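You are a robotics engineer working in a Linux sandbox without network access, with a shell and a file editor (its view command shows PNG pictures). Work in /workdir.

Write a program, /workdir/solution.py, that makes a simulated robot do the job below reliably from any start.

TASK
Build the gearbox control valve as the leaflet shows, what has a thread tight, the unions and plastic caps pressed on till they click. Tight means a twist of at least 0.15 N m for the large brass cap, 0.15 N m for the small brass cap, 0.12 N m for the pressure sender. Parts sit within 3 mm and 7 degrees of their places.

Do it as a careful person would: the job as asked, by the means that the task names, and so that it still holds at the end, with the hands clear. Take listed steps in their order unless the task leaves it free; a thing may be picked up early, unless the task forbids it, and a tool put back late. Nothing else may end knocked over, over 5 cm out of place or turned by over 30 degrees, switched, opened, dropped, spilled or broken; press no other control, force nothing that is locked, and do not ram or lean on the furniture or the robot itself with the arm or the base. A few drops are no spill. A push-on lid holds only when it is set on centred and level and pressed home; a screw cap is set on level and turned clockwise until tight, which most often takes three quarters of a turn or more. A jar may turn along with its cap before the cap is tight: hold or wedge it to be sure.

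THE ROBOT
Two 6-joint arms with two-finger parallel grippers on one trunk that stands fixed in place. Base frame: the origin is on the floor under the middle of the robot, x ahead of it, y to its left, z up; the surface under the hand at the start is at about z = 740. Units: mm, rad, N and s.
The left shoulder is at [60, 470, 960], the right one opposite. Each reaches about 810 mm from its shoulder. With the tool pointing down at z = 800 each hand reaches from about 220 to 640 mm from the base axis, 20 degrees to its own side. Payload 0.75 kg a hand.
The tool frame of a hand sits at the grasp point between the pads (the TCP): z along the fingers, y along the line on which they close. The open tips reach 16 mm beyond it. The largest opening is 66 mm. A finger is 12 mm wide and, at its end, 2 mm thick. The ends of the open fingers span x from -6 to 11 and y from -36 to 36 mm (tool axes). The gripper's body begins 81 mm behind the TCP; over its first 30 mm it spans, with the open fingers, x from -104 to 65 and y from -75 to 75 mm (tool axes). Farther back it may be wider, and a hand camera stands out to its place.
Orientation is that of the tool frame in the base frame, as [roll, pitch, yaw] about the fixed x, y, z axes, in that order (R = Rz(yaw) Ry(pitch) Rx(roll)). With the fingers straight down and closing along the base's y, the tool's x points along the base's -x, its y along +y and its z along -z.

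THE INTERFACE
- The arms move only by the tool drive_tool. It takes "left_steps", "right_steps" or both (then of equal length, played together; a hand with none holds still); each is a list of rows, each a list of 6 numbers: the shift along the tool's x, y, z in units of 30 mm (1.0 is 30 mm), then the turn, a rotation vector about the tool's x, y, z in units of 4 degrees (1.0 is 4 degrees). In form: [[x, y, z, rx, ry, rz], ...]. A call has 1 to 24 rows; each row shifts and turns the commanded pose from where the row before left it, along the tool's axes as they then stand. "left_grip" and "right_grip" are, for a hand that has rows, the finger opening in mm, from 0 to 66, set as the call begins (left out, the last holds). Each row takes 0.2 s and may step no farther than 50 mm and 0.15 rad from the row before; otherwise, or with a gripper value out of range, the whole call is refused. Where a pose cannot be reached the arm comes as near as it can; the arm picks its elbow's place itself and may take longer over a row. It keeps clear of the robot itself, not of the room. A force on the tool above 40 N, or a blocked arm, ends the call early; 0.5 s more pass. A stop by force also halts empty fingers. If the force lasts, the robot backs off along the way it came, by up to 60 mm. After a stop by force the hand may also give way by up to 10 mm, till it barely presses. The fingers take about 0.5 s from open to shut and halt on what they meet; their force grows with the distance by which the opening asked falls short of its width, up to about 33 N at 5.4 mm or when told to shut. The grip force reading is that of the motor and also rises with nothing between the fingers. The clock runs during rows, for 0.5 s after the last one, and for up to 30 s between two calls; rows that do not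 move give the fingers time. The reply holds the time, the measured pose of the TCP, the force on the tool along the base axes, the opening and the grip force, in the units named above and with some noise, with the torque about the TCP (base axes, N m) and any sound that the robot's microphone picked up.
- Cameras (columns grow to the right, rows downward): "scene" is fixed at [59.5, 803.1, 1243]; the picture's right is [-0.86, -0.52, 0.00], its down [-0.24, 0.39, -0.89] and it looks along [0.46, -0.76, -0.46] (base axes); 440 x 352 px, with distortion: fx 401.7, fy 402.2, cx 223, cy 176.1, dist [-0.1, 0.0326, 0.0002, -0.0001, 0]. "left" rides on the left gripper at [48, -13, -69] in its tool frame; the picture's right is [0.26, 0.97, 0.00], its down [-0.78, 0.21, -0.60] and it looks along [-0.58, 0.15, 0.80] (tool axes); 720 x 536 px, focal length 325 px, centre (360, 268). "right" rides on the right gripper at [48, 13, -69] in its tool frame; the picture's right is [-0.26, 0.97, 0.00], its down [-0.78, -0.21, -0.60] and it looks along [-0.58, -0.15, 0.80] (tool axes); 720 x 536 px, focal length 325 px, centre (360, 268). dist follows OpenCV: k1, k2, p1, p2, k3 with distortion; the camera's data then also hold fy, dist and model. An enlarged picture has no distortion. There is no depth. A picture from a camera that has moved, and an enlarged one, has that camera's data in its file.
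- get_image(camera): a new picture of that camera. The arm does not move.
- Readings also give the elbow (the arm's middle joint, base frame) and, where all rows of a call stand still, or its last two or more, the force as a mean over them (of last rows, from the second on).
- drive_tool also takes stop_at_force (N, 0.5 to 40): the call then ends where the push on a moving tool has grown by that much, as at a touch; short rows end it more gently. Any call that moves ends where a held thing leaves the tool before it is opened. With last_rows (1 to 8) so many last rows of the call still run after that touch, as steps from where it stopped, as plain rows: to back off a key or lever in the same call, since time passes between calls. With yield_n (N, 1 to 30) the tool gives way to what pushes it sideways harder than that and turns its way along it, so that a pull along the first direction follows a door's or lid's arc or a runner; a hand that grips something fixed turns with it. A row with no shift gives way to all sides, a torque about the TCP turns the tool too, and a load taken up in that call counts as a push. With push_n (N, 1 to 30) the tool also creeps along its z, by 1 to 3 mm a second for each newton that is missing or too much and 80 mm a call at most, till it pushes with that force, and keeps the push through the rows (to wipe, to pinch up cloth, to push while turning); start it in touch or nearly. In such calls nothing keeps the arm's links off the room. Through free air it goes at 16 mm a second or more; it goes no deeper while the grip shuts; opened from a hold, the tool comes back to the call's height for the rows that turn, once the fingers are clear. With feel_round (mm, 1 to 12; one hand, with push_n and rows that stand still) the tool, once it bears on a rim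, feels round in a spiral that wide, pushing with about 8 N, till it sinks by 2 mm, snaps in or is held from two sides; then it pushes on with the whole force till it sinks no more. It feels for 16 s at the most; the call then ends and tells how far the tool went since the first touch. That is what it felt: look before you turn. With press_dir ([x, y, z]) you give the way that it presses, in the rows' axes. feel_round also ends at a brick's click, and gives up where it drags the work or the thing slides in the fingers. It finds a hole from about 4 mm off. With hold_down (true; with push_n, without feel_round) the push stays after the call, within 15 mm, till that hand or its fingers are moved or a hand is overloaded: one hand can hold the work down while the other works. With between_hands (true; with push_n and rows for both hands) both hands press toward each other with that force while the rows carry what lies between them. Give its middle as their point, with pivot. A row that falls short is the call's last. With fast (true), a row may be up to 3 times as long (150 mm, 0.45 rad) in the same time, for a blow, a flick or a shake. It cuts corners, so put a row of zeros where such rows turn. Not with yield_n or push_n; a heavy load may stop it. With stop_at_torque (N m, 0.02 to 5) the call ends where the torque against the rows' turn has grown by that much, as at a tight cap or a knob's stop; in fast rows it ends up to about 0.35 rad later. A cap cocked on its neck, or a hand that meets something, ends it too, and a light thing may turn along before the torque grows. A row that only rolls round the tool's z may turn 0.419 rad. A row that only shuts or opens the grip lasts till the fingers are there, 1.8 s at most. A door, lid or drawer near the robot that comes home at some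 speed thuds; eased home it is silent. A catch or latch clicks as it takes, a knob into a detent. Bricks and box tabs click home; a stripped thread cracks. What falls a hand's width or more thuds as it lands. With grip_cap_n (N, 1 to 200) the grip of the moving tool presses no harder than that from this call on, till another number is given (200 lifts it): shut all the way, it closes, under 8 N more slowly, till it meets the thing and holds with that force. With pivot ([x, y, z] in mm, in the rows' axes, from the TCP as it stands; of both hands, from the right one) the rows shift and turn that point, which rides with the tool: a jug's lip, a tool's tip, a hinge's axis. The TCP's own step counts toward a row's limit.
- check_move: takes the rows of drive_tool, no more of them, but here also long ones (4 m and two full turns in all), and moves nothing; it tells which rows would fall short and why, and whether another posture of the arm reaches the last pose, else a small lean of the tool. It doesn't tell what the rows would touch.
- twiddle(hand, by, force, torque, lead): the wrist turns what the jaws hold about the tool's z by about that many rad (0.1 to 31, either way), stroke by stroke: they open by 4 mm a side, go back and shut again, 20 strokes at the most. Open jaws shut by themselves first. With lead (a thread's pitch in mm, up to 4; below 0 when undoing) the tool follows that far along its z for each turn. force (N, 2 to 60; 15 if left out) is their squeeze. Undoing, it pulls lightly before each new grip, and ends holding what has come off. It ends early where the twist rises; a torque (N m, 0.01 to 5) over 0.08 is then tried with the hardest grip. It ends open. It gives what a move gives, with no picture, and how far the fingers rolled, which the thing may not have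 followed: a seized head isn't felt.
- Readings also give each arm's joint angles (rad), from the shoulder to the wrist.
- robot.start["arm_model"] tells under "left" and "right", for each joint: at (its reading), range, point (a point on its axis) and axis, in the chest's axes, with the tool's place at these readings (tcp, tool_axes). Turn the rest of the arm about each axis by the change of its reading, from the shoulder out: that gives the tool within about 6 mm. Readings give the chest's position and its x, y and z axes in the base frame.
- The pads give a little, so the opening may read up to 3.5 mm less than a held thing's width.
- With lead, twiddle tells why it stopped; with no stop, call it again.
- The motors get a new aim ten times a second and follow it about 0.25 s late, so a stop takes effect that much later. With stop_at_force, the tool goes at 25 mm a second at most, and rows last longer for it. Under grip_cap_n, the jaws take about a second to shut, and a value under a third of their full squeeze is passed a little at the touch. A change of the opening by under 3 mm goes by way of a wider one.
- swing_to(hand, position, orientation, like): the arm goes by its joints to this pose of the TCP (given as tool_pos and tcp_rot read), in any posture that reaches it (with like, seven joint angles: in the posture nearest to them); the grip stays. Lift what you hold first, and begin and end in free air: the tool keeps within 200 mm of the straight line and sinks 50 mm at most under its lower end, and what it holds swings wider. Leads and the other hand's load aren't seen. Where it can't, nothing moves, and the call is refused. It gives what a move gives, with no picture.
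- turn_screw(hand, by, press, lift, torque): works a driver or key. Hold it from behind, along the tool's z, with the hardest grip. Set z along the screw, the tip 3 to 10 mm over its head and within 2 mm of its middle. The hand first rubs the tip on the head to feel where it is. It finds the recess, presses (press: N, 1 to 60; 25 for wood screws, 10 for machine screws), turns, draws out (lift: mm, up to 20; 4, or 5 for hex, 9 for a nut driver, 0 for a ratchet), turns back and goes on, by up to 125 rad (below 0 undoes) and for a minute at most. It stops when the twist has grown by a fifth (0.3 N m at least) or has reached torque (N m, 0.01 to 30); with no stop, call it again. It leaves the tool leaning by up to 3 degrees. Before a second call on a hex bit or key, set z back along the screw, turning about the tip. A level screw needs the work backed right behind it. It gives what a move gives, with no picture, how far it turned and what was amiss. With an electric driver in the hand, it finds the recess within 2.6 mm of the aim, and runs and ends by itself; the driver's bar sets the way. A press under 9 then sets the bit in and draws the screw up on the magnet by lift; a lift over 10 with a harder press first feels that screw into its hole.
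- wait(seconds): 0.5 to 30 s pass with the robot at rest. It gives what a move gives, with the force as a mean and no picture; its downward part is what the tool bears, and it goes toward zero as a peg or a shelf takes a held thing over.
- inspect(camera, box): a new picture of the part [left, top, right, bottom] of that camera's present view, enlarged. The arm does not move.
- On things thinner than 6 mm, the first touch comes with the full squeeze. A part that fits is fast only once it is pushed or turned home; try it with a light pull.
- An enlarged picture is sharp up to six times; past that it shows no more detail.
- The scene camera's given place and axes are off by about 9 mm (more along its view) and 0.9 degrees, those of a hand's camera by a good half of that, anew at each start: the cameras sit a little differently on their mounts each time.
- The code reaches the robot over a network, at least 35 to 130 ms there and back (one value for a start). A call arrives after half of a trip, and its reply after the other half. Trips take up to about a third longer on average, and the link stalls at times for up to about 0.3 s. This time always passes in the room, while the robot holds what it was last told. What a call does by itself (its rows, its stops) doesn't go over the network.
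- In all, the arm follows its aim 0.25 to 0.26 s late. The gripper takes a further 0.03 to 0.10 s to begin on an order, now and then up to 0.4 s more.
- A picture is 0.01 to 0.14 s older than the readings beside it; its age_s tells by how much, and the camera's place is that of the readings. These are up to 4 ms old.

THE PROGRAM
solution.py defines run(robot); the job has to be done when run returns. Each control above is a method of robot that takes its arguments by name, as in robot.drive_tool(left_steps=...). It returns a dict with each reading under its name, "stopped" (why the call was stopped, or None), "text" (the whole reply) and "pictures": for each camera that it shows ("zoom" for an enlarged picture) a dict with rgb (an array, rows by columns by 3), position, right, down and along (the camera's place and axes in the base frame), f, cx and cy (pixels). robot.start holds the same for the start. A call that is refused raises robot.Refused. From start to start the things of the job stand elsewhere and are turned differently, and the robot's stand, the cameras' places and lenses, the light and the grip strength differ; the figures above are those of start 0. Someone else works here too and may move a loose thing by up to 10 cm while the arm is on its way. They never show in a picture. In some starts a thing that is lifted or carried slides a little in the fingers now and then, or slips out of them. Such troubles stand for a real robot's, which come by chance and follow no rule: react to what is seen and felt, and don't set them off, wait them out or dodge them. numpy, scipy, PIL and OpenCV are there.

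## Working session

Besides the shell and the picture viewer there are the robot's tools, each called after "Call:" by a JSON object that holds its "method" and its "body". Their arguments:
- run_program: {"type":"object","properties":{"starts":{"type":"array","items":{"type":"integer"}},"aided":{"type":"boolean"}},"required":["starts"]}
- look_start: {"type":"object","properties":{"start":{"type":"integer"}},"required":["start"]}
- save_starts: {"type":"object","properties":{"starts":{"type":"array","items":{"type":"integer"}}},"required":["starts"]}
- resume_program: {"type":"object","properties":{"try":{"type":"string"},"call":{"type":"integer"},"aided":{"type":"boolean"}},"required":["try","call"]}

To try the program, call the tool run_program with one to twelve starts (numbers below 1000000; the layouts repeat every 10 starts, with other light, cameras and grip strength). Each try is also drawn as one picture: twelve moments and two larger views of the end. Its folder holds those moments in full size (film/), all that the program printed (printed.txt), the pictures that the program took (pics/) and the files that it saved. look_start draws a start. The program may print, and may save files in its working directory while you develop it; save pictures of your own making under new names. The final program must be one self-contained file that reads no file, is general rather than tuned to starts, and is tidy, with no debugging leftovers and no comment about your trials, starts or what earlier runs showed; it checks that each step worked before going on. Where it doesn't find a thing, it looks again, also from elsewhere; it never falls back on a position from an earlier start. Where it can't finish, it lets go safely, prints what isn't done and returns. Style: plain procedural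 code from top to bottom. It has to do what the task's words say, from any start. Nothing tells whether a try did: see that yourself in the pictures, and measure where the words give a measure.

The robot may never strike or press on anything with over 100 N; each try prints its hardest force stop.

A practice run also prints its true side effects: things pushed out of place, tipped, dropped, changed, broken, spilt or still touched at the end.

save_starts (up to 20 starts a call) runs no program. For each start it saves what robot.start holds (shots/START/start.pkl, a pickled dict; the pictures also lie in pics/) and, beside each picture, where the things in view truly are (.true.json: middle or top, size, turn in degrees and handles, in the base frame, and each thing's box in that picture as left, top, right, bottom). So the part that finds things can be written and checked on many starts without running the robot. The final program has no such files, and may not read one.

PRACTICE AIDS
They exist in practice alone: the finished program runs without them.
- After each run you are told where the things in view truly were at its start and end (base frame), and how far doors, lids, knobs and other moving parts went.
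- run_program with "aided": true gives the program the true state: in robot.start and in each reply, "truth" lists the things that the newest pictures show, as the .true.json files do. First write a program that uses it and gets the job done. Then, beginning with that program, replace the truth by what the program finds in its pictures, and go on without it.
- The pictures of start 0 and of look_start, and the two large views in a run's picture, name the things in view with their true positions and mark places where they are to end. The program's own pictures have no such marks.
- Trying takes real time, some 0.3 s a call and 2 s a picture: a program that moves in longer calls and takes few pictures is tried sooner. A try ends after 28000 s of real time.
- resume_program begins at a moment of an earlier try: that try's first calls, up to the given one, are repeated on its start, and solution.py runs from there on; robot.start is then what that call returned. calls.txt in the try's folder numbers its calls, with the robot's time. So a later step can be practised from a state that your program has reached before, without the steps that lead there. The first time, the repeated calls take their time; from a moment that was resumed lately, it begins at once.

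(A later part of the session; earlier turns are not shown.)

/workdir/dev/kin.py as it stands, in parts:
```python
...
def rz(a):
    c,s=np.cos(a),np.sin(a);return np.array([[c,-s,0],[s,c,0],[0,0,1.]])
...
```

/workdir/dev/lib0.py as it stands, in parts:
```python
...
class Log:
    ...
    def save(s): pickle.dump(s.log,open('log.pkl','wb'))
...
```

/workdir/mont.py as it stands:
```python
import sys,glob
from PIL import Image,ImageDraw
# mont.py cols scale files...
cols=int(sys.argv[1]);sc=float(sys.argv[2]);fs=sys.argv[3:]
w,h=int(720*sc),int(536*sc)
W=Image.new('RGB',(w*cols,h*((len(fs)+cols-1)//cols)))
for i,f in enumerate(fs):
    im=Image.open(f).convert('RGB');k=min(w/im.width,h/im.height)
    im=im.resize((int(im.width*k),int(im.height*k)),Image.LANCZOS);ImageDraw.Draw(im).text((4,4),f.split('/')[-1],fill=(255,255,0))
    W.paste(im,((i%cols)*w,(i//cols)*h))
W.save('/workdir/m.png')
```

Call:
{"method": "run_program", "body": {"starts": [0,4,6], "aided": true}}

```text
start 0: the program ran to its end; ended at 97 s after 86 calls; force stops 0; side effects: none; picture: runs/006_start0/film.png
truly, at the start (base frame, mm): valve block middle [495.0, 118.0, 774.0], turned -105.0 degrees; selector spool middle [579.0, 439.0, 774.0], turned -100.0 degrees; red selector lever middle [487.0, 455.0, 764.0], turned -100.0 degrees; bronze piston middle [556.0, 309.0, 769.0], turned -100.0 degrees; steel ball middle [426.0, 332.0, 772.0], turned -100.0 degrees; yellow spring middle [503.0, 385.0, 761.0], turned -100.0 degrees; green spring middle [491.0, 320.0, 761.0], turned -100.0 degrees; oil strainer middle [438.0, 397.0, 772.0], turned -100.0 degrees; large brass cap middle [576.0, -106.0, 770.0], turned -101.0 degrees; small brass cap middle [564.0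, -171.0, 770.0], turned -101.0 degrees; pressure sender middle [552.0, -236.0, 768.0], turned -101.0 degrees; brass inlet union middle [512.0, -94.0, 765.0], turned -101.0 degrees; steel outlet union middle [499.0, -159.0, 765.0], turned -101.0 degrees; yellow dust cap middle [447.0, -82.0, 767.0], turned -101.0 degrees; blue dust cap middle [435.0, -147.0, 767.0], turned -101.0 degrees; black lever cap middle [568.0, 374.0, 766.0], turned -100.0 degrees
truly, at the end (base frame, mm): valve block middle [495.0, 118.0, 774.0], turned -105.0 degrees; selector spool middle [579.0, 439.0, 774.0], turned -100.0 degrees; red selector lever middle [487.0, 455.0, 764.0], turned -100.0 degrees; bronze piston middle [556.0, 309.0, 769.0], turned -100.0 degrees; steel ball middle [426.0, 332.0, 772.0], turned -100.0 degrees; yellow spring middle [503.0, 385.0, 761.0], turned -100.0 degrees; green spring middle [491.0, 320.0, 761.0], turned -100.0 degrees; oil strainer middle [438.0, 397.0, 772.0], turned -100.0 degrees; large brass cap middle [576.0, -106.0, 770.0], turned -101.0 degrees; small brass cap middle [564.0, -171.0, 770.0], turned -101.0 degrees; pressure sender middle [552.0, -236.0, 768.0], turned -101.0 degrees; brass inlet union middle [512.0, -94.0, 765.0], turned -101.0 degrees; steel outlet union middle [499.0, -159.0, 765.0], turned -101.0 degrees; yellow dust cap middle [447.0, -82.0, 767.0], turned -101.0 degrees; blue dust cap middle [435.0, -147.0, 767.0], turned -101.0 degrees; black lever cap middle [568.0, 374.0, 766.0], turned -100.0 degrees

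 t 49.3 p [454.7  97.4 879.4] e [0.34 2.81 2.84] er [ 0.22 -0.22  0.46] F [-5.7, 5.9, -1.1] w 66.0 0.1  
 t 51.7 p [449.7 175.1 870.5] e [ -0.41  -0.26 -12.11] er [ 1.2   1.36 -0.22] F [6.2, -5.7, -1.2] w 66.0 0.0  
 t 54.6 p [458.8 411.1 860. ] e [ 0.36 -2.8  -5.98] er [-0.17  0.98  0.17] F [5.0, -1.6, -3.8] w 66.0 0.0  
 t 56.3 p [374.9 398.2 877.5] e [ 0.41 -0.74 -2.64] er [-0.44  0.68 -0.14] F [6.7, 0.1, -2.2] w 66.0 0.1  
 t 58.4 p [448.2 403.6 907.6] e [-2.58 -1.56  2.4 ] er [-0.46 -0.08 -0.15] F [-5.9, 0.5, -0.9] w 66.0 0.0  
 t 60.2 p [443.1 415.  869. ] e [ 2.35 -3.08  7.67] er [-0.69 -0.83 -0.09] F [0.9, -0.2, 3.7] w 66.0 0.1  
 t 62.0 p [452.3 373.  854.8] e [-2.27  1.03  3.67] er [-0.36  0.19  0.08] F [-5.1, 2.0, 2.3] w 66.0 0.1  
 t 63.6 p [473.6 356.5 872. ] e [-2.57  1.88  0.89] er [-0.05  0.51  0.2 ] F [-3.4, 1.3, -0.4] w 66.0 0.1  
 t 65.6 p [443.3 409.  859.4] e [-0.15 -3.23 -6.68] er [-0.11  0.8   0.07] F [6.3, -1.2, -3.5] w 66.0 0.1  
 t 67.4 p [417.5 356.3 867.2] e [ -4.38   0.98 -10.04] er [0.31 1.48 0.12] F [0.6, -0.6, -4.4] w 66.0 0.0  
 t 69.0 p [329.  332.4 942. ] e [-1.   2.4 -8. ] er [0.61 0.97 0.03] F [1.2, 0.6, -3.6] w 66.0 0.1  
 t 71.8 p [ 506.4 -154.9  849.4] e [-2.31  1.02  2.85] er [0.58 0.43 0.02] F [-4.4, -2.7, 0.9] w 65.9 0.0  
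 t 73.8 p [ 400.9 -161.4  851.7] e [-1.25 -0.28 -8.22] er [-0.36  1.37  0.06] F [5.2, 4.4, -2.0] w 65.9 0.1  
 t 76.0 p [ 375.2 -190.   883.6] e [ -2.55  -1.89 -10.41] er [-0.56  1.1  -0.02] F [0.5, -0.4, -4.0] w 65.9 0.0  
 t 78.0 p [ 383.5 -211.3  888.8] e [-2.32  1.57 -7.3 ] er [-0.15  0.96 -0.06] F [3.1, 2.7, -2.3] w 65.9 0.0  
 t 79.8 p [ 427.7 -179.3  845.1] e [-1.14 -0.89  3.68] er [ 0.81  0.2  -0.05] F [-4.0, -4.4, 1.2] w 65.9 0.1  
 t 82.2 p [ 434.8 -212.7  869.8] e [-1.    2.89 -8.44] er [0.2  1.09 0.12] F [4.9, 3.1, -2.6] w 65.9 0.1  
 t 85.2 p [ 474.1 -136.5  917.8] e [-0.82 -0.49  2.43] er [ 0.84 -0.01  0.18] F [-6.8, -6.4, -1.9] w 65.9 0.1  
 t 87.4 p [ 428.2 -173.9  857.1] e [ -1.33   0.08 -11.  ] er [-0.2   1.3  -0.35] F [6.0, 4.1, -1.4] w 65.9 0.1  
 t 89.2 p [ 509.8 -161.8  879.8] e [-1.32  3.15  2.24] er [0.69 0.21 0.04] F [-8.4, -5.3, 0.0] w 65.9 0.0  
 t 91.8 p [ 436.3 -219.9  841.6] e [-3.29  2.37 -8.45] er [0.23 1.35 0.15] F [4.7, 2.2, -2.9] w 65.9 0.2  
 t 94.2 p [ 427.  -161.7  899.6] e [-1.69 -0.67  3.41] er [ 0.67 -0.12 -0.01] F [-5.1, -4.3, 0.2] w 65.9 0.1  
 t 96.4 p [ 438.8 -192.1  848.9] e [-1.42 -0.69 -9.37] er [-0.46  1.03 -0.05] F [5.2, 4.1, -2.0] w 65.9 0.0

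start 4: the program ran to its end; ended at 91 s after 86 calls; force stops 0; side effects: none; picture: runs/006_start4/film.png
truly, at the start (base frame, mm): valve block middle [565.0, 104.0, 774.0], turned -94.0 degrees; selector spool middle [582.0, 443.0, 774.0], turned -100.0 degrees; red selector lever middle [490.0, 459.0, 764.0], turned -100.0 degrees; bronze piston middle [560.0, 313.0, 769.0], turned -100.0 degrees; steel ball middle [430.0, 335.0, 772.0], turned -100.0 degrees; yellow spring middle [506.0, 389.0, 761.0], turned -100.0 degrees; green spring middle [495.0, 324.0, 761.0], turned -100.0 degrees; oil strainer middle [441.0, 400.0, 772.0], turned -100.0 degrees; large brass cap middle [598.0, -81.0, 770.0], turned -88.0 degrees; small brass cap middle [600.0, -147.0, 770.0], turned -88.0 degrees; pressure sender middle [603.0, -213.0, 768.0], turned -88.0 degrees; brass inlet union middle [532.0, -83.0, 765.0], turned -88.0 degrees; steel outlet union middle [535.0, -149.0, 765.0], turned -88.0 degrees; yellow dust cap middle [466.0, -85.0, 767.0], turned -88.0 degrees; blue dust cap middle [469.0, -151.0, 767.0], turned -88.0 degrees; black lever cap middle [571.0, 378.0, 766.0], turned -100.0 degrees
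truly, at the end (base frame, mm): valve block middle [565.0, 104.0, 774.0], turned -94.0 degrees; selector spool middle [582.0, 443.0, 774.0], turned -100.0 degrees; red selector lever middle [490.0, 459.0, 764.0], turned -100.0 degrees; bronze piston middle [560.0, 313.0, 769.0], turned -100.0 degrees; steel ball middle [430.0, 335.0, 772.0], turned -100.0 degrees; yellow spring middle [506.0, 389.0, 761.0], turned -100.0 degrees; green spring middle [495.0, 324.0, 761.0], turned -100.0 degrees; oil strainer middle [441.0, 400.0, 772.0], turned -100.0 degrees; large brass cap middle [598.0, -81.0, 770.0], turned -88.0 degrees; small brass cap middle [600.0, -147.0, 770.0], turned -88.0 degrees; pressure sender middle [603.0, -213.0, 768.0], turned -88.0 degrees; brass inlet union middle [532.0, -83.0, 765.0], turned -88.0 degrees; steel outlet union middle [535.0, -149.0, 765.0], turned -88.0 degrees; yellow dust cap middle [466.0, -85.0, 767.0], turned -88.0 degrees; blue dust cap middle [469.0, -151.0, 767.0], turned -88.0 degrees; black lever cap middle [571.0, 378.0, 766.0], turned -100.0 degrees
 [537.5 104.2 857. ] e [0.78 1.71 2.19] er [-0.09 -0.04 -0.27] F [-8.1, 7.9, -0.1] w 65.8 0.1  
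 t 45.5 p [544.8  77.9 874. ] e [0.6  3.56 1.18] er [ 0.39 -0.08  0.4 ] F [-5.1, 5.3, 1.0] w 65.8 0.0  
 t 49.0 p [446.3 413.1 857.1] e [-0.09 -2.64 -8.98] er [-0.17  1.04 -0.25] F [7.5, -1.8, -2.0] w 65.8 0.0  
 t 50.6 p [421.5 360.5 866.3] e [ -3.46   1.73 -10.94] er [0.07 1.14 0.14] F [-0.2, 0.5, -4.2] w 65.8 0.0  
 t 52.5 p [506.4 398.1 854. ] e [-0.96 -1.99  1.05] er [-0.33 -0.34 -0.21] F [-6.4, 1.3, 0.3] w 65.8 0.0  
 t 54.4 p [395.6 423.6 856.1] e [ 0.51 -1.13 -6.42] er [-0.38  0.71 -0.09] F [5.8, -1.2, -1.9] w 65.8 0.1  
 t 56.4 p [388.1 398.5 886.1] e [-3.79 -0.33 -8.28] er [-0.14  0.86 -0.07] F [0.6, -0.7, -3.7] w 65.8 0.2  
 t 58.1 p [385.7 378.2 888.8] e [-3.12  1.46 -7.63] er [-0.04  0.91 -0.01] F [-0.2, 1.3, -3.6] w 65.8 0.2  
 t 60.2 p [421.5 378.9 883.5] e [2.56 0.13 4.7 ] er [-0.71 -0.81  0.15] F [-0.4, 0.2, 4.3] w 65.8 0.0  
 t 62.8 p [480.2 412.5 917.1] e [-1.94 -1.12  1.4 ] er [-0.56 -0.56 -0.11] F [-6.8, 0.4, -0.3] w 65.8 0.0  
 t 64.7 p [333.4 329.8 944.8] e [ 3.4 -0.2 -5.2] er [0.09 0.17 0.09] F [4.3, -3.4, 0.0] w 65.8 0.1  
 t 67.3 p [ 462.1 -163.   872.4] e [-2.99 -0.27  4.3 ] er [0.3  0.07 0.09] F [-4.3, -2.0, 1.1] w 66.2 0.2  
 t 68.9 p [ 545.9 -152.3  882. ] e [-1.17  2.19  4.44] er [ 0.52 -0.17  0.05] F [-10.9, -7.0, -1.3] w 66.2 0.0  
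 t 71.4 p [ 472.6 -209.5  839.8] e [ -2.15   1.4  -10.25] er [-0.08  1.24  0.03] F [5.3, 3.8, -3.0] w 66.2 0.1  
 t 73.7 p [ 463.8 -151.3  900.2] e [-0.71 -1.54  4.01] er [ 0.28 -0.2  -0.06] F [-6.0, -5.8, -0.5] w 66.2 0.1  
 t 75.5 p [ 475.4 -181.4  847.7] e [ -0.79  -1.4  -10.57] er [-0.57  1.25 -0.1 ] F [5.7, 4.6, -2.1] w 66.2 0.1  
 t 77.6 p [ 455.3 -189.8  850.3] e [ -4.64  -1.13 -14.35] er [-0.46  1.31 -0.06] F [-0.6, 0.4, -4.3] w 66.2 0.2  
 t 79.6 p [ 502.4 -238.5  856.2] e [-2.08  2.72 -5.39] er [ 0.16  0.76 -0.09] F [4.2, 2.5, -1.3] w 66.2 0.1  
 t 81.7 p [ 438.5 -176.3  860.6] e [ -2.32  -2.49 -10.01] er [-0.56  1.09 -0.07] F [-1.0, -1.6, -3.7] w 66.2 0.1  
 t 83.6 p [ 437.1 -160.   906. ] e [-0.83 -1.29  4.09] er [ 0.48 -0.04  0.26] F [-6.1, -4.6, -0.7] w 66.2 0.0  
 t 86.4 p [ 466.6 -197.4  867.5] e [-1.75  3.03 -5.87] er [-0.02  0.95 -0.01] F [5.4, 3.3, -1.5] w 66.2 0.1  
 t 88.5 p [ 515.2 -194.9  909.9] e [-1.07 -0.41  2.59] er [ 0.83 -0.21 -0.07] F [-7.7, -4.7, -0.1] w 66.2 0.0  
 t 91.0 p [ 511.4 -169.8  876.9] e [-0.36  0.4   3.93] er [0.71 0.11 0.03] F [-7.7, -5.1, 0.0] w 66.2 0.1

start 6: the program ran to its end; ended at 88 s after 86 calls; force stops 0; side effects: none; picture: runs/006_start6/film.png
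truly, at the start (base frame, mm): valve block middle [548.0, 110.0, 774.0], turned -66.0 degrees; selector spool middle [565.0, 475.0, 774.0], turned -88.0 degrees; red selector lever middle [471.0, 471.0, 764.0], turned -88.0 degrees; bronze piston middle [570.0, 343.0, 769.0], turned -88.0 degrees; steel ball middle [438.0, 338.0, 772.0], turned -88.0 degrees; yellow spring middle [502.0, 406.0, 761.0], turned -88.0 degrees; green spring middle [504.0, 340.0, 761.0], turned -88.0 degrees; oil strainer middle [436.0, 404.0, 772.0], turned -88.0 degrees; large brass cap middle [583.0, -93.0, 770.0], turned -98.0 degrees; small brass cap middle [573.0, -159.0, 770.0], turned -98.0 degrees; pressure sender middle [564.0, -224.0, 768.0], turned -98.0 degrees; brass inlet union middle [518.0, -84.0, 765.0], turned -98.0 degrees; steel outlet union middle [508.0, -149.0, 765.0], turned -98.0 degrees; yellow dust cap middle [452.0, -75.0, 767.0], turned -98.0 degrees; blue dust cap middle [443.0, -140.0, 767.0], turned -98.0 degrees; black lever cap middle [568.0, 409.0, 766.0], turned -88.0 degrees
truly, at the end (base frame, mm): valve block middle [548.0, 110.0, 774.0], turned -66.0 degrees; selector spool middle [565.0, 475.0, 774.0], turned -88.0 degrees; red selector lever middle [471.0, 471.0, 764.0], turned -88.0 degrees; bronze piston middle [570.0, 343.0, 769.0], turned -88.0 degrees; steel ball middle [438.0, 338.0, 772.0], turned -88.0 degrees; yellow spring middle [502.0, 406.0, 761.0], turned -88.0 degrees; green spring middle [504.0, 340.0, 761.0], turned -88.0 degrees; oil strainer middle [436.0, 404.0, 772.0], turned -88.0 degrees; large brass cap middle [583.0, -93.0, 770.0], turned -98.0 degrees; small brass cap middle [573.0, -159.0, 770.0], turned -98.0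 degrees; pressure sender middle [564.0, -224.0, 768.0], turned -98.0 degrees; brass inlet union middle [518.0, -84.0, 765.0], turned -98.0 degrees; steel outlet union middle [508.0, -149.0, 765.0], turned -98.0 degrees; yellow dust cap middle [452.0, -75.0, 767.0], turned -98.0 degrees; blue dust cap middle [443.0, -140.0, 767.0], turned -98.0 degrees; black lever cap middle [568.0, 409.0, 766.0], turned -88.0 degrees
 154.6 902.5] e [-0.56 -0.53  1.39] er [-0.27 -0.24 -0.38] F [-7.2, 4.5, -0.7] w 66.1 0.1  
 t 45.8 p [511.  181.7 854.5] e [-0.95 -0.17 -8.33] er [ 0.47  0.98 -0.33] F [1.6, -1.5, -0.9] w 66.1 0.1  
 t 48.4 p [453.3 389.4 841.8] e [-0.93 -1.77 -9.33] er [-0.01  1.21 -0.52] F [5.3, -2.1, -1.3] w 66.1 0.0  
 t 49.8 p [470.7 375.1 858.6] e [ -5.     2.24 -12.51] er [0.01 1.9  0.14] F [0.1, 1.0, -3.2] w 66.1 0.1  
 t 51.6 p [444.9 427.8 857.7] e [ 2.7  -3.11 -8.38] er [-0.42  0.85 -0.05] F [6.1, -1.2, -2.2] w 66.1 0.0  
 t 53.3 p [418.7 374.6 869.3] e [-2.6   0.72 -7.94] er [-0.27  1.47 -0.21] F [-1.0, 1.1, -2.9] w 66.1 0.1  
 t 55.1 p [501.2 412.6 854.2] e [-2.44 -3.54  1.25] er [-0.38  0.04 -0.3 ] F [-5.4, 1.3, 0.1] w 66.1 0.2  
 t 56.9 p [391.7 437.1 855.1] e [ 0.49 -1.53 -7.42] er [-0.4   1.09 -0.23] F [6.0, -1.1, -2.1] w 66.1 0.0  
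 t 58.9 p [384.7 412.9 887. ] e [-1.94 -0.04 -7.38] er [-0.65  0.99  0.02] F [-0.3, -0.8, -4.2] w 66.1 0.1  
 t 60.5 p [381.  393.2 889.1] e [-3.36  2.48 -7.33] er [-0.2   1.48 -0.45] F [0.7, 0.6, -2.9] w 66.1 0.2  
 t 62.2 p [332.3 332.3 950.9] e [2.3 2.3 0.9] er [-0.09 -0.23 -0.49] F [-3.2, 2.1, -2.3] w 66.1 0.2  
 t 64.7 p [ 434.3 -168.   847.2] e [-3.58  0.62  5.78] er [ 0.47  0.04 -0.03] F [-4.3, -2.8, 1.0] w 66.0 0.1  
 t 66.9 p [ 444.6 -204.5  871.8] e [-0.54  1.47 -6.44] er [ 0.1   0.64 -0.21] F [5.3, 3.3, -3.1] w 66.0 0.0  
 t 69.7 p [ 484.3 -128.   919.9] e [ 0.42 -1.8   4.53] er [ 0.5  -0.09  0.29] F [-9.0, -7.6, -2.3] w 66.0 0.1  
 t 71.8 p [ 437.6 -164.2  859.4] e [-1.02  0.03 -8.7 ] er [-0.32  1.05 -0.17] F [6.0, 4.8, -1.4] w 66.0 0.2  
 t 73.4 p [ 517.2 -152.9  879.4] e [-2.93  2.21  1.84] er [ 0.54 -0.03 -0.15] F [-9.7, -5.6, -1.0] w 66.0 0.0  
 t 75.8 p [ 447.6 -210.5  844.1] e [-1.27  2.21 -5.95] er [-0.23  1.15  0.28] F [5.7, 3.2, -2.6] w 66.0 0.0  
 t 78.0 p [ 436.2 -153.1  899.8] e [-1.53 -1.82  3.61] er [ 0.45 -0.32  0.01] F [-5.1, -5.5, -0.8] w 66.0 0.0  
 t 79.8 p [ 448.6 -184.5  848.1] e [ -0.64  -2.55 -10.17] er [-0.53  0.73 -0.21] F [6.2, 4.9, -1.8] w 66.0 0.1  
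 t 81.8 p [ 428.6 -191.6  853.4] e [ -4.91  -1.48 -11.25] er [-0.54  1.14 -0.09] F [1.5, 1.2, -3.5] w 66.0 0.2  
 t 83.9 p [ 477.5 -241.2  858.3] e [-1.35  1.38 -3.29] er [0.28 0.39 0.2 ] F [4.1, 2.6, -1.9] w 66.0 0.1  
 t 85.9 p [ 411.9 -180.   860.6] e [ -2.55  -4.22 -10.01] er [-0.61  0.62 -0.25] F [0.1, -0.3, -4.1] w 66.0 0.2  
 t 87.7 p [ 410.6 -163.6  906. ] e [-0.31 -2.75  4.09] er [ 0.46 -0.27  0.07] F [-3.6, -5.4, -0.9] w 66.0 0.0
```

```bash
cd /workdir; ls -la --time-style=full-iso runs
```

```text
total 36
drwxr-xr-x 9 agent agent 4096 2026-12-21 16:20:27.660458181 +0000 .
drwxr-xr-x 7 agent agent 4096 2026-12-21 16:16:52.100450752 +0000 ..
drwxr-xr-x 4 agent agent 4096 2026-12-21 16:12:22.612441464 +0000 002_start0
drwxr-xr-x 4 agent agent 4096 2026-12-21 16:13:29.336443764 +0000 003_start0
drwxr-xr-x 4 agent agent 4096 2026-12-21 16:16:42.848450433 +0000 004_start0
drwxr-xr-x 4 agent agent 4096 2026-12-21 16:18:42.564454559 +0000 005_start0
drwxr-xr-x 4 agent agent 4096 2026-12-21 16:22:51.032463122 +0000 006_start0
drwxr-xr-x 4 agent agent 4096 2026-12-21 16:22:51.848463151 +0000 006_start4
drwxr-xr-x 4 agent agent 4096 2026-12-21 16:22:46.776462976 +0000 006_start6
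```

```bash
cd /workdir; python3 mont.py 4 0.7 $(ls runs/006_start4/pics/*_left.png | grep -v 000_ | awk 'NR%3==0') $(ls runs/006_start4/pics/*_right.png | grep -v 000_ | awk 'NR%6==1')
```

```text
(no output)
```

View /workdir/m.png

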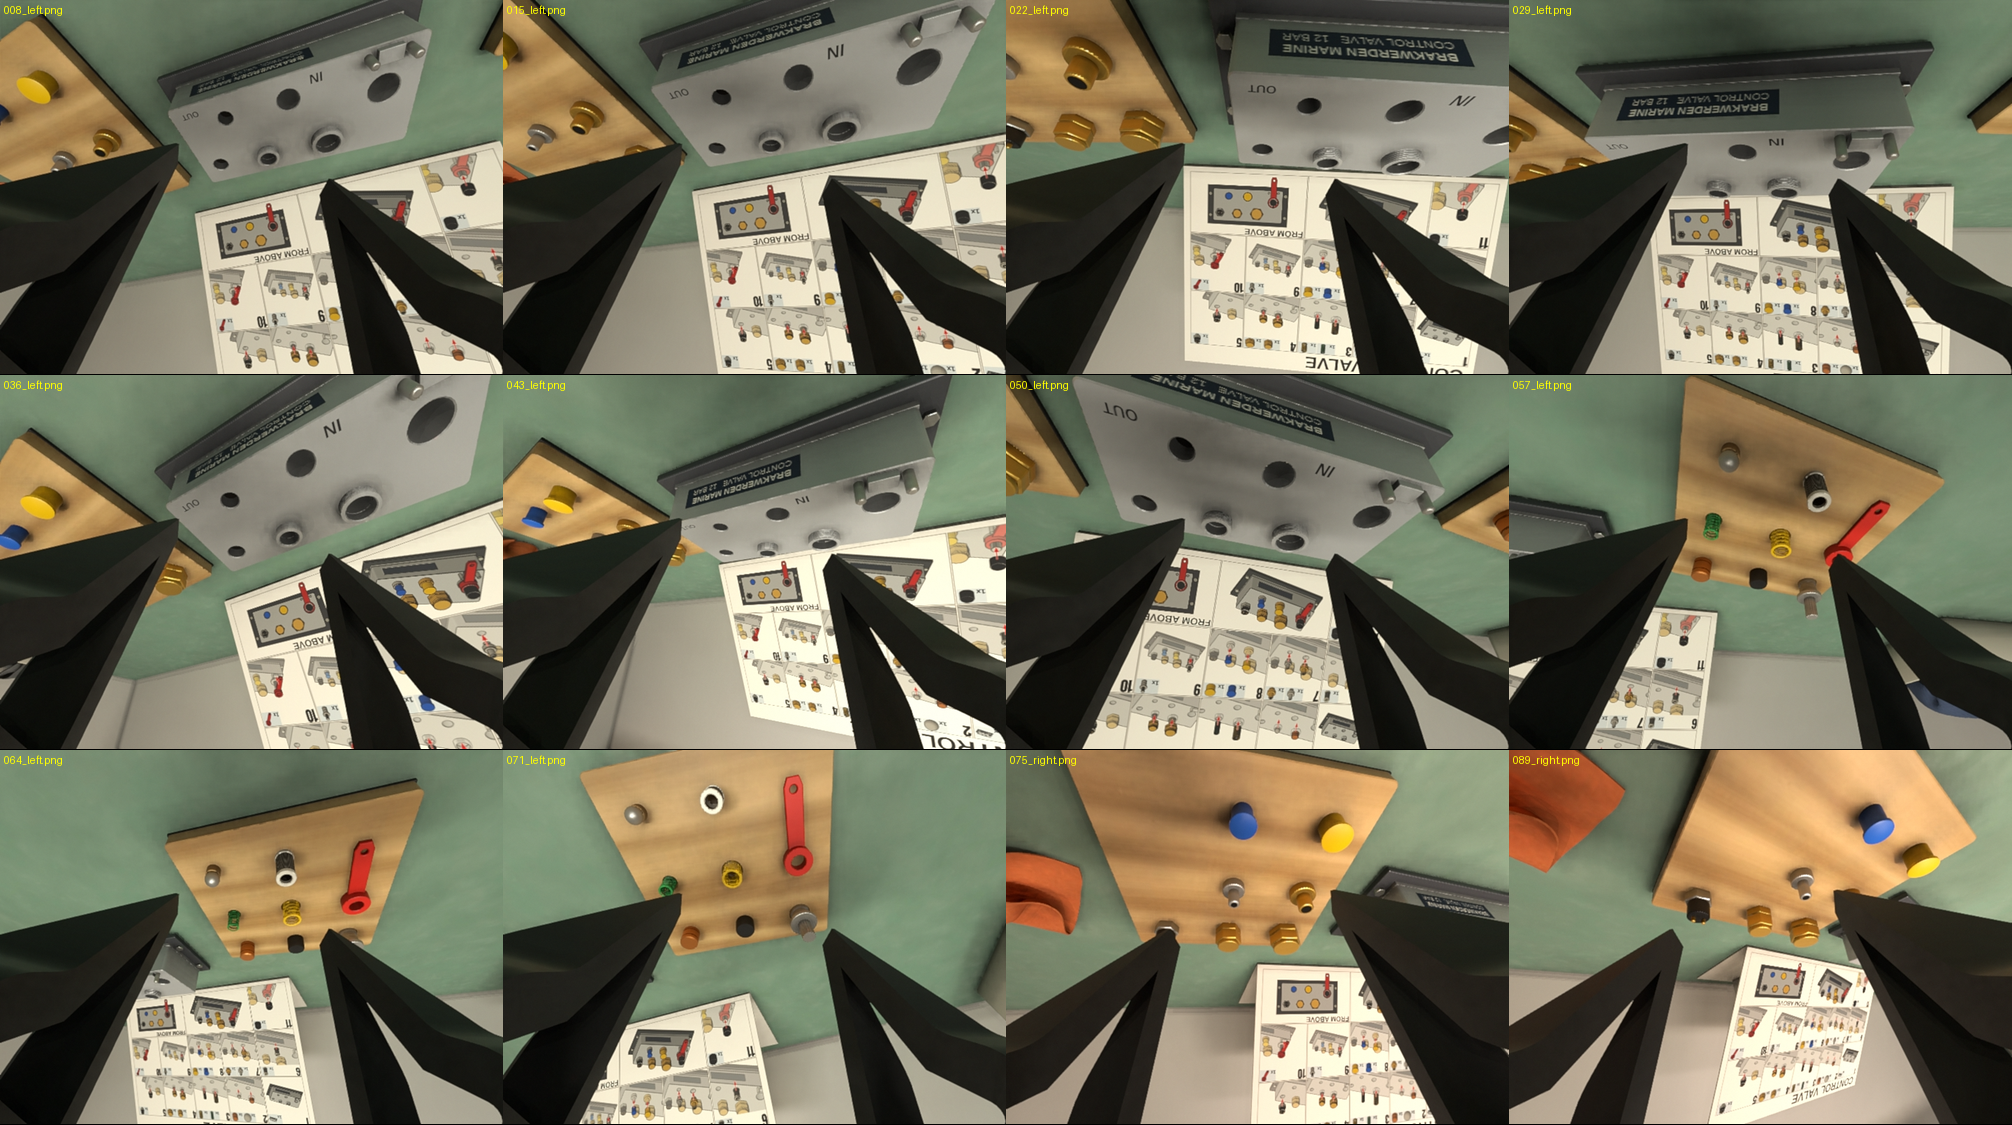

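```bash
cd /workdir; cat > dev/data.py <<'E'
import sys,pickle,glob,json,os,numpy as np,cv2
sys.path.insert(0,'/workdir/dev')
from kin import *
from PIL import Image
np.set_printoptions(precision=2,suppress=True,linewidth=170)
def load(run):
    L=pickle.load(open(f'/workdir/runs/{run}/log.pkl','rb'))
    fs=[f for f in sorted(glob.glob(f'/workdir/runs/{run}/pics/*.png')) if '/000_' not in f]
    out=[];last=L[0][2];i=0
    for n,k,r in L[1:]:
        if 'left_tool_pos' in r:last=r
        for c,p in r['pictures'].items():
            p=dict(p);p['file']=fs[i];p['rgb']=np.array(Image.open(fs[i]).convert('RGB'));i+=1
            p['hand']=k.get('camera');p['r']=last;p['kind']=c;out.append(p)
    T={t['name']:t for t in L[0][2].get('truth',[])}
    return out,T,L
def camR(p): 
    M=np.array([p['right'],p['down'],p['along']]).T;u,s,v=np.linalg.svd(M);return u@v
E
cat > dev/rect.py <<'E'
from data import *
P,T,L=load('006_start4')
b=T['valve block'];Rb=rz(np.radians(b['yaw']))
ims=[]
for i in (2,4,14,20):
    p=P[i];X,Y=np.meshgrid(np.arange(-125,125,.25),-np.arange(-70,70,.25))
    W=np.stack([X,Y,0*X],-1)@Rb.T+[b['centre'][0],b['centre'][1],795]
    c=(W-p['position'])@camR(p);u=c[...,0]/c[...,2]*p['f']+p['cx'];v=c[...,1]/c[...,2]*p['f']+p['cy']
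    im=cv2.remap(p['rgb'],u.astype('f4'),v.astype('f4'),cv2.INTER_CUBIC)
    for x in range(-120,121,20):cv2.line(im,((x+125)*4,0),((x+125)*4,560),(255,0,0) if x==0 else (255,255,0),1)
    for y in range(-60,61,20):cv2.line(im,(0,(70-y)*4),(1000,(70-y)*4),(255,0,0) if y==0 else (255,255,0),1)
    ims.append(im);print(p['file'],p['position'],p['r']['left_tool_pos'])
Image.fromarray(np.vstack([np.hstack(ims[:2]),np.hstack(ims[2:])])).save('/workdir/m.png')
print(L[2][2].keys() , [x for x in L if x[0]=='get_image'][0][2]['text'])
E
cd dev; python3 rect.py
```

```text
/workdir/runs/006_start4/pics/008_left.png [453.7 109.6 965. ] [511.3, 88.8, 905.9]
/workdir/runs/006_start4/pics/013_left.png [424.1  96.1 900.3] [497.7, 77.7, 861.6]
/workdir/runs/006_start4/pics/036_left.png [472.1 114.6 935.7] [525.3, 81.8, 877.9]
/workdir/runs/006_start4/pics/050_left.png [469.7  88.5 907. ] [537.5, 104.2, 857.0]
dict_keys(['stopped', 'text', 'time', 'left_tool_pos', 'left_tcp_rot', 'left_wrist_force', 'left_mean force', 'left_wrist_torque', 'left_width', 'left_grasp_force', 'left_joint angles', 'left_elbow', 'right_tool_pos', 'right_tcp_rot', 'right_wrist_force', 'right_mean force', 'right_wrist_torque', 'right_width', 'right_grasp_force', 'right_joint angles', 'right_elbow', "left joints allow a turn about the tool's z of", 'chest position', 'chest axes', 'truth', 'pictures']) taken
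```

View /workdir/m.png

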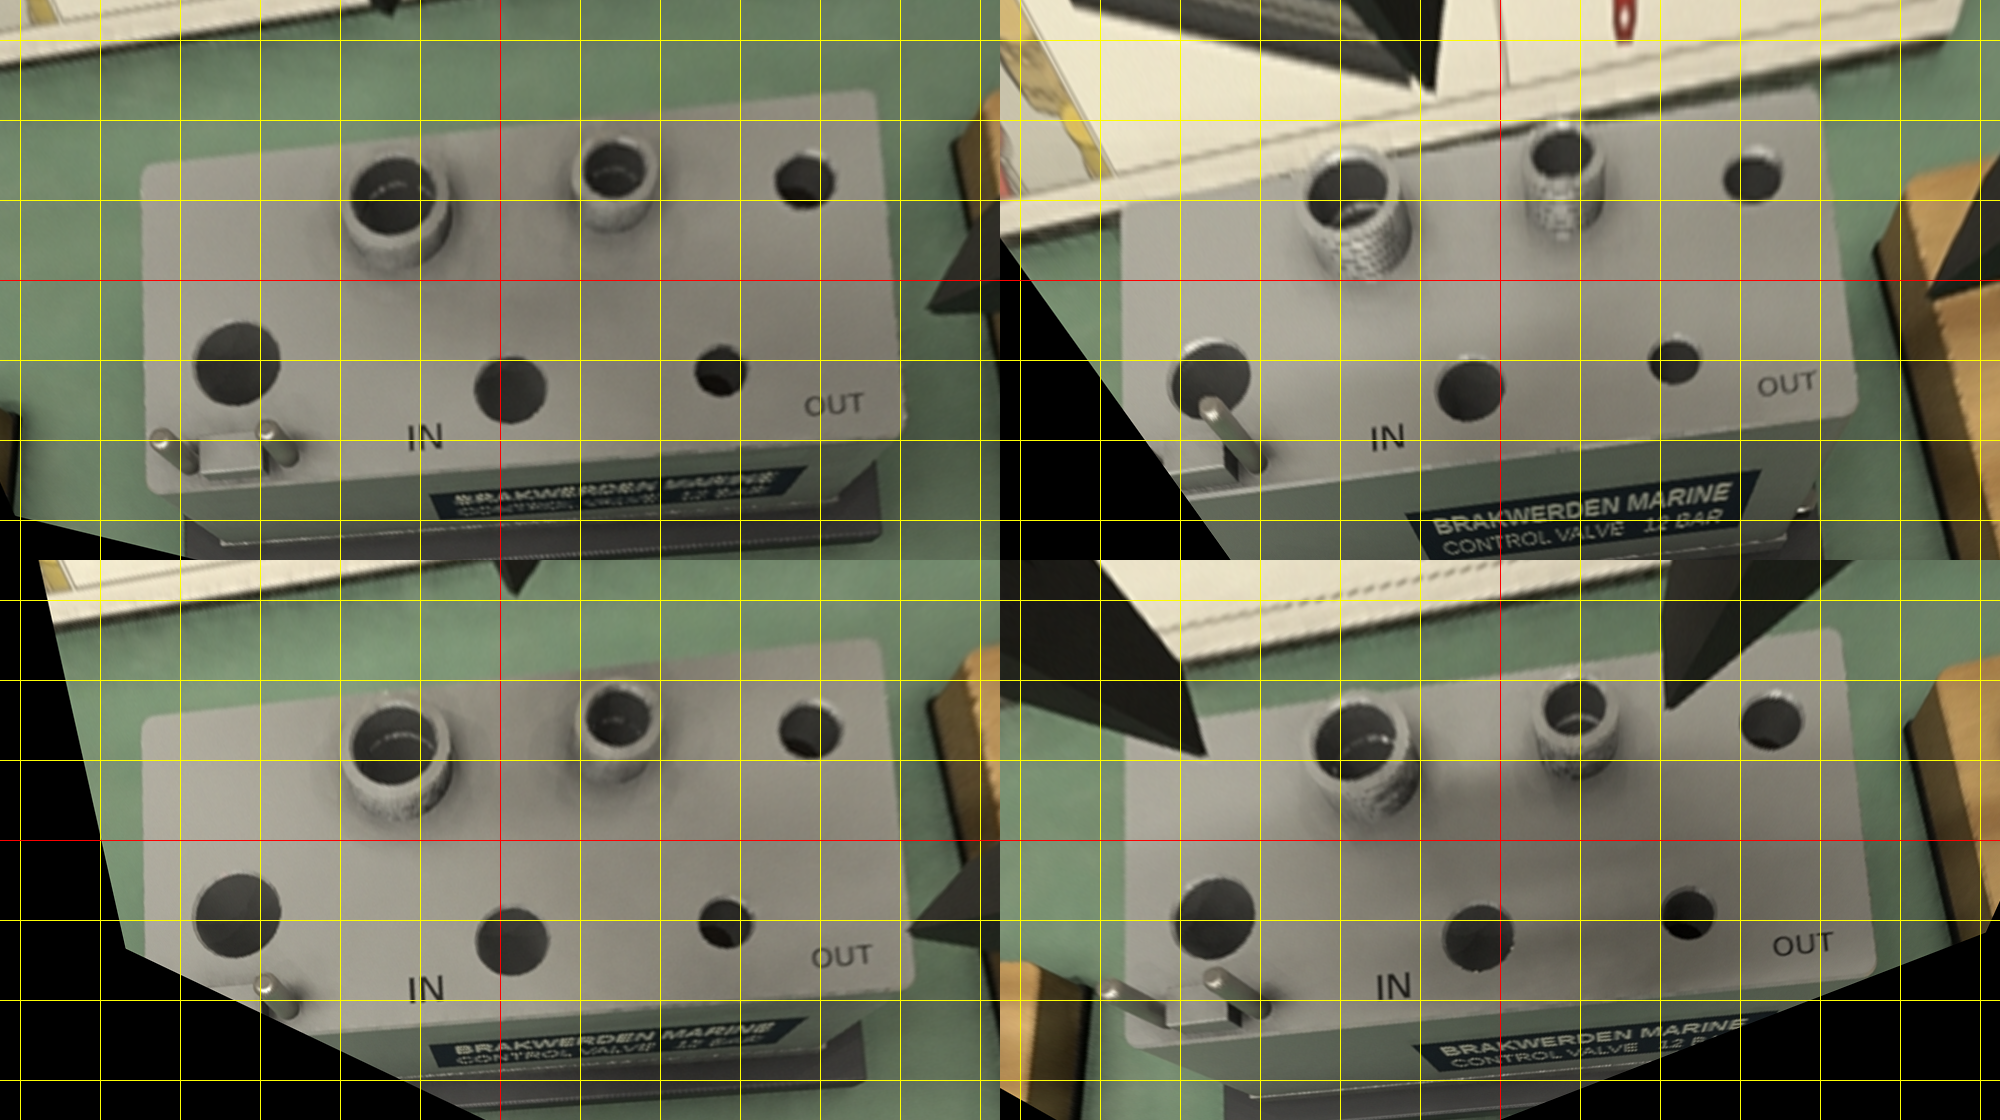

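```bash
cd /workdir; cat > dev/edge.py <<'E'
from data import *
from scipy.optimize import least_squares
from scipy.ndimage import map_coordinates
def rv(v): return Rot.from_rotvec(v).as_matrix()
def circle(x,y,z,r,n=24):
    a=np.arange(n)*2*np.pi/n
    return np.c_[x+r*np.cos(a),y+r*np.sin(a),z+0*a],np.c_[-np.sin(a),np.cos(a),0*a]
def line(a,b,n):
    a=np.array(a,float);b=np.array(b,float);t=(np.arange(n)+.5)/n
    return a+np.outer(t,b-a),np.tile((b-a)/np.linalg.norm(b-a),(n,1))
def proj(p,Rc,tc,X):
    c=(X-tc)@Rc;return c[:,:2]/c[:,2:]*p['f']+[p['cx'],p['cy']],c[:,2]
def prep(p):
    if 'sm' not in p:
        p['sm']=cv2.GaussianBlur(p['rgb'].astype('f4'),(0,0),0.8)
def search(p,uv,nrm,pol,rng):
    s=np.arange(-rng-1,rng+1.01,0.5)
    pts=(uv[:,None]+nrm[:,None]*s[None,:,None]).astype('f4');tg=np.c_[-nrm[:,1],nrm[:,0]][:,None].astype('f4')
    pr=sum(cv2.remap(p['sm'],*(np.moveaxis(pts+tg*k,2,0).copy()),cv2.INTER_LINEAR,borderMode=cv2.BORDER_REPLICATE) for k in(-1,0,1))/3
    g=pr[:,2:]-pr[:,:-2];s=s[1:-1]
    lum=g.mean(2);mag=np.sqrt((g**2).mean(2)+3*g.var(2))
    sc=np.where(pol[:,None]==0,mag,lum*pol[:,None])
    pk=(sc[:,1:-1]>=sc[:,2:])&(sc[:,1:-1]>sc[:,:-2])
    val=np.where(pk,np.sqrt(np.maximum(sc[:,1:-1],0))*np.exp(-0.5*(s[1:-1]/(rng*.8))**2),0)
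    k=val.argmax(1)+1;i=np.arange(len(k));a,b,c=sc[i,k-1],sc[i,k],sc[i,k+1]
    d=s[k]+0.25*(a-c)/np.minimum(a-2*b+c,-1e-6)
    return d,np.where(val.max(1)>0,b,0)
def normals(p,Rc,tc,X,D):
    uv,z=proj(p,Rc,tc,X);t=proj(p,Rc,tc,X+D*.1)[0]-uv;t/=np.linalg.norm(t,axis=1)[:,None]+1e-12
    return uv,np.c_[-t[:,1],t[:,0]],z
def fingermask(P):
    g=np.array([cv2.GaussianBlur(p['rgb'].max(2),(0,0),1.5) for p in P])
    m=(np.percentile(g,80,axis=0)<55).astype('u1');return cv2.dilate(m,np.ones((11,11)))>0
def visible(p,uv,z):
    ok=(z>20)&(uv[:,0]>4)&(uv[:,0]<715)&(uv[:,1]>4)&(uv[:,1]<531)
    if 'mask' in p: ok&=~p['mask'][np.clip(uv[:,1],0,535).astype(int),np.clip(uv[:,0],0,719).astype(int)]
    return ok
def match(p,Rc,tc,X,D,pol,rng):
    prep(p);uv,n,z=normals(p,Rc,tc,X,D);ok=visible(p,uv,z)
    d,s=search(p,uv,n,pol,rng);ok&=s>2.5
    return np.where(ok)[0],(uv+n*d[:,None])[ok],n[ok]
def fit(p,Rc,tc,model,rngs=(10,6,3,2)):
    for rng in rngs:
        X,D,pol=model(tc)[:3];i,m,n=match(p,Rc,tc,X,D,pol,rng);c=X[i].mean(0)
        def res(x):
            R=rv(x[3:]/100);return ((proj(p,R@Rc,c+R@(tc-c)+x[:3],X[i])[0]-m)*n).sum(1)
        s=least_squares(lambda x:np.r_[res(x),x*.05],np.zeros(6),loss='cauchy',f_scale=rng/5);x=s.x
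        R=rv(x[3:]/100);Rc=R@Rc;tc=c+R@(tc-c)+x[:3]
    e=s.fun[:-6];return Rc,tc,(np.abs(e)<.7).sum(),len(e),np.median(np.abs(e))
def draw(p,Rc,tc,X,k=2):
    im=cv2.resize(p['rgb'],None,fx=k,fy=k,interpolation=cv2.INTER_CUBIC);uv,z=proj(p,Rc,tc,X)
    for u in uv[z>10]:
        if abs(u).max()<2000:cv2.circle(im,tuple(((u+.5)*k*16-8).astype(int).tolist()),16,(255,0,255),-1,cv2.LINE_AA,4)
    return im
E
cat > dev/ba1.py <<'E'
from edge import *
G0=dict(a=94,b=43,top=55,sx=-71.2,sy=-11.3,sr=10.7,ix=-3.6,iy=-24,ir=9,ox=49,oy=-23.7,orr=6.5,px=74.2,py=21.5,pr=7.5,lx=-28,ly=22.4,lr=10.5,mx=26,my=23,mr=7.8,bh=9,pt=8,l0=-28,l1=78,lz0=22,lz1=46)
names=list(G0)
def block(g):
    def model(tc):
        E=[];z=740+g['top'];a,b=g['a'],g['b']
        for k,r,h in (('s','sr',0),('i','ir',0),('o','orr',0),('p','pr',0),('l','lr',g['bh']),('m','mr',g['bh'])):
            E.append(circle(g[k+'x'],g[k+'y'],z+h,g[r],28)+(1,))
        E+=[line([-55,-b,z],[a-5,-b,z],30)+(0,),line([a,-b+5,z],[a,b-5,z],20)+(0,),line([a-5,b,z],[-a+5,b,z],30)+(0,),line([-a,b-5,z],[-a,-20,z],20)+(0,)]
        zp=740+g['pt']
        E+=[line([-105,-55,zp],[105,-55,zp],20)+(0,),line([-110,-53,zp],[-110,-40,zp],5)+(0,),line([110,-53,zp],[110,-40,zp],5)+(0,)]
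        l0,l1,z0,z1=g['l0'],g['l1'],740+g['lz0'],740+g['lz1']
        E+=[line([l0,-b,z0],[l1,-b,z0],12)+(1,),line([l1,-b,z0],[l1,-b,z1],5)+(1,),line([l1,-b,z1],[l0,-b,z1],12)+(1,),line([l0,-b,z1],[l0,-b,z0],5)+(1,)]
        return np.vstack([e[0] for e in E]),np.vstack([e[1] for e in E]),np.concatenate([np.full(len(e[0]),e[2]) for e in E])
    return model
def coarse(p,Rc,tc,model):
    prep(p);X,D,pol=model(tc);X,D=X[:168],D[:168]
    g=cv2.GaussianBlur(p['rgb'].mean(2).astype('f4'),(0,0),2.5);gx=cv2.Sobel(g,-1,1,0);gy=cv2.Sobel(g,-1,0,1);nn=np.hypot(gx,gy)+30;gx/=nn;gy/=nn
    best=(-1,)
    for yaw in np.radians(np.arange(-8,9,2)):
      for dz in(-10,0,10):
        R=rz(yaw);uv,n,z=normals(p,R@Rc,R@tc+[0,0,dz],X,D);ok=visible(p,uv,z);uv=uv[ok].astype(int);n=n[ok]
        d=np.mgrid[-45:46:2,-45:46:2].reshape(2,-1).T
        u=np.clip(uv[None,:,0]+d[:,:1],0,719);v=np.clip(uv[None,:,1]+d[:,1:],0,535)
        s=(gx[v,u]*n[:,0]+gy[v,u]*n[:,1]).sum(1);k=s.argmax()
        if s[k]>best[0]:best=(s[k],R@Rc,R@tc+[0,0,dz]-R@Rc@np.r_[d[k]*z[ok].mean()/p['f'],0])
    return best[1:]
if __name__=='__main__':
    out=[]
    for run in('006_start0','006_start4','006_start6'):
        P,T,L=load(run);m=fingermask(P[:30]);b=T['valve block'];Rb=rz(np.radians(b['yaw']));cb=np.r_[b['centre'][:2],0]
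        for p in P[:22]:
            p['mask']=m;Rc=Rb.T@camR(p);tc=Rb.T@(p['position']-cb)
            R1,t1=coarse(p,Rc,tc,block(G0))
            f=fit(p,R1,t1,block(G0),(6,4,3));out.append([p,f[0],f[1],run,Rb,cb])
    g=dict(G0)
    for it,rng in enumerate((7,5,4,3,2,2)):
        H=np.eye(len(names))*1e-3;bb=np.zeros(len(names));X,D,pol=block(g)(0)
        dX=[(block({**g,k:g[k]+.01})(0)[0]-X)/.01 for k in names]
        for o in out:
            p,Rc,tc=o[:3];i,m,n=match(p,Rc,tc,X,D,pol,rng)
            f=lambda R,t,Y:((proj(p,R,t,Y[i])[0]-m)*n).sum(1);e=f(Rc,tc,X);w=1/np.sqrt(1+(e/(rng/4))**2)
            A=np.array([(f(Rc,tc,X+d*.01)-e)/.01 for d in dX]).T*w[:,None]
            B=np.array([(f(Rc,tc+d*.01,X)-e)/.01 for d in np.eye(3)]+[(f(rv(d*1e-4)@Rc,tc,X)-e)/1e-4 for d in np.eye(3)]).T*w[:,None]
            Q=np.linalg.qr(B)[0];A=A-Q@(Q.T@A);H+=A.T@A;bb+=A.T@(e*w)
        H[2,2]+=1e6
        x=-np.linalg.solve(H,bb)
        for k,v in zip(names,x):g[k]+=v
        st=[]
        for o in out:
            f=fit(o[0],o[1],o[2],block(g),(rng,min(rng,3)));o[1:3]=f[:2];st.append(f[2:])
        print(rng,np.median(st,0),{k:round(float(v),2) for k,v in g.items()})
    print(np.array(st)[:,0])
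    Image.fromarray(np.vstack([np.hstack([draw(*out[i][:3],block(g)(0)[0])[:640,100:1100] for i in r]) for r in((1,24),(26,50))])).save('/workdir/m.png')
    for o in out:
        for k in('rgb','sm','mask'):o[0].pop(k)
    pickle.dump((g,out,st),open('ba1.pkl','wb'))
E
cd dev; time python3 ba1.py
```

```text
7 [179.   261.     0.41] {'a': 94.02, 'b': 44.04, 'top': 55.0, 'sx': -70.15, 'sy': -11.69, 'sr': 10.97, 'ix': -1.67, 'iy': -24.59, 'ir': 8.75, 'ox': 50.28, 'oy': -24.58, 'orr': 6.21, 'px': 74.99, 'py': 21.71, 'pr': 7.13, 'lx': -26.72, 'ly': 21.7, 'lr': 10.15, 'mx': 26.79, 'my': 22.64, 'mr': 7.25, 'bh': 8.25, 'pt': 7.8, 'l0': -25.59, 'l1': 76.0, 'lz0': 23.37, 'lz1': 43.98}
5 [219.   264.5    0.27] {'a': 93.77, 'b': 44.47, 'top': 55.0, 'sx': -69.35, 'sy': -11.9, 'sr': 11.07, 'ix': -0.51, 'iy': -24.82, 'ir': 8.67, 'ox': 50.93, 'oy': -24.82, 'orr': 6.13, 'px': 75.08, 'py': 21.63, 'pr': 7.08, 'lx': -25.94, 'ly': 21.56, 'lr': 10.1, 'mx': 27.41, 'my': 22.5, 'mr': 7.18, 'bh': 8.05, 'pt': 7.4, 'l0': -24.09, 'l1': 75.0, 'lz0': 23.79, 'lz1': 43.24}
4 [222.5  265.     0.25] {'a': 93.74, 'b': 44.57, 'top': 55.0, 'sx': -69.15, 'sy': -11.94, 'sr': 11.09, 'ix': -0.18, 'iy': -24.84, 'ir': 8.65, 'ox': 51.16, 'oy': -24.84, 'orr': 6.11, 'px': 75.12, 'py': 21.65, 'pr': 7.08, 'lx': -25.73, 'ly': 21.61, 'lr': 10.09, 'mx': 27.61, 'my': 22.54, 'mr': 7.16, 'bh': 7.98, 'pt': 7.31, 'l0': -23.7, 'l1': 74.92, 'lz0': 23.89, 'lz1': 43.28}
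3 [224.   265.     0.24] {'a': 93.78, 'b': 44.61, 'top': 55.0, 'sx': -69.13, 'sy': -11.96, 'sr': 11.09, 'ix': -0.09, 'iy': -24.86, 'ir': 8.64, 'ox': 51.24, 'oy': -24.85, 'orr': 6.1, 'px': 75.17, 'py': 21.68, 'pr': 7.07, 'lx': -25.68, 'ly': 21.65, 'lr': 10.09, 'mx': 27.68, 'my': 22.58, 'mr': 7.15, 'bh': 7.97, 'pt': 7.34, 'l0': -23.62, 'l1': 74.96, 'lz0': 23.91, 'lz1': 43.29}
2 [223.   257.5    0.22] {'a': 93.86, 'b': 44.65, 'top': 55.0, 'sx': -69.18, 'sy': -11.98, 'sr': 11.09, 'ix': -0.07, 'iy': -24.87, 'ir': 8.64, 'ox': 51.31, 'oy': -24.86, 'orr': 6.1, 'px': 75.24, 'py': 21.72, 'pr': 7.08, 'lx': -25.7, 'ly': 21.67, 'lr': 10.09, 'mx': 27.72, 'my': 22.62, 'mr': 7.15, 'bh': 7.96, 'pt': 7.5, 'l0': -23.62, 'l1': 75.04, 'lz0': 23.88, 'lz1': 43.29}
2 [222.5  257.     0.23] {'a': 93.92, 'b': 44.68, 'top': 55.0, 'sx': -69.22, 'sy': -12.0, 'sr': 11.1, 'ix': -0.07, 'iy': -24.89, 'ir': 8.64, 'ox': 51.35, 'oy': -24.87, 'orr': 6.1, 'px': 75.29, 'py': 21.75, 'pr': 7.08, 'lx': -25.71, 'ly': 21.69, 'lr': 10.1, 'mx': 27.74, 'my': 22.65, 'mr': 7.15, 'bh': 7.96, 'pt': 7.67, 'l0': -23.63, 'l1': 75.09, 'lz0': 23.86, 'lz1': 43.28}
[225. 177. 229. 310. 215. 289. 266. 277. 230. 267. 253. 220. 191. 126. 118. 209. 165. 142. 235. 206. 288. 249.  65. 252. 317. 217. 283. 307. 216. 259. 243. 216. 178.
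 198. 212. 215. 292. 247. 286. 270. 271. 188. 282. 259. 177. 206. 303. 204. 262. 274. 275. 217. 245. 216. 201. 137. 204. 162. 245. 168. 270. 219. 195. 266. 215. 176.]
real	1m5.241s
user	1m1.878s
sys	0m1.192s
```

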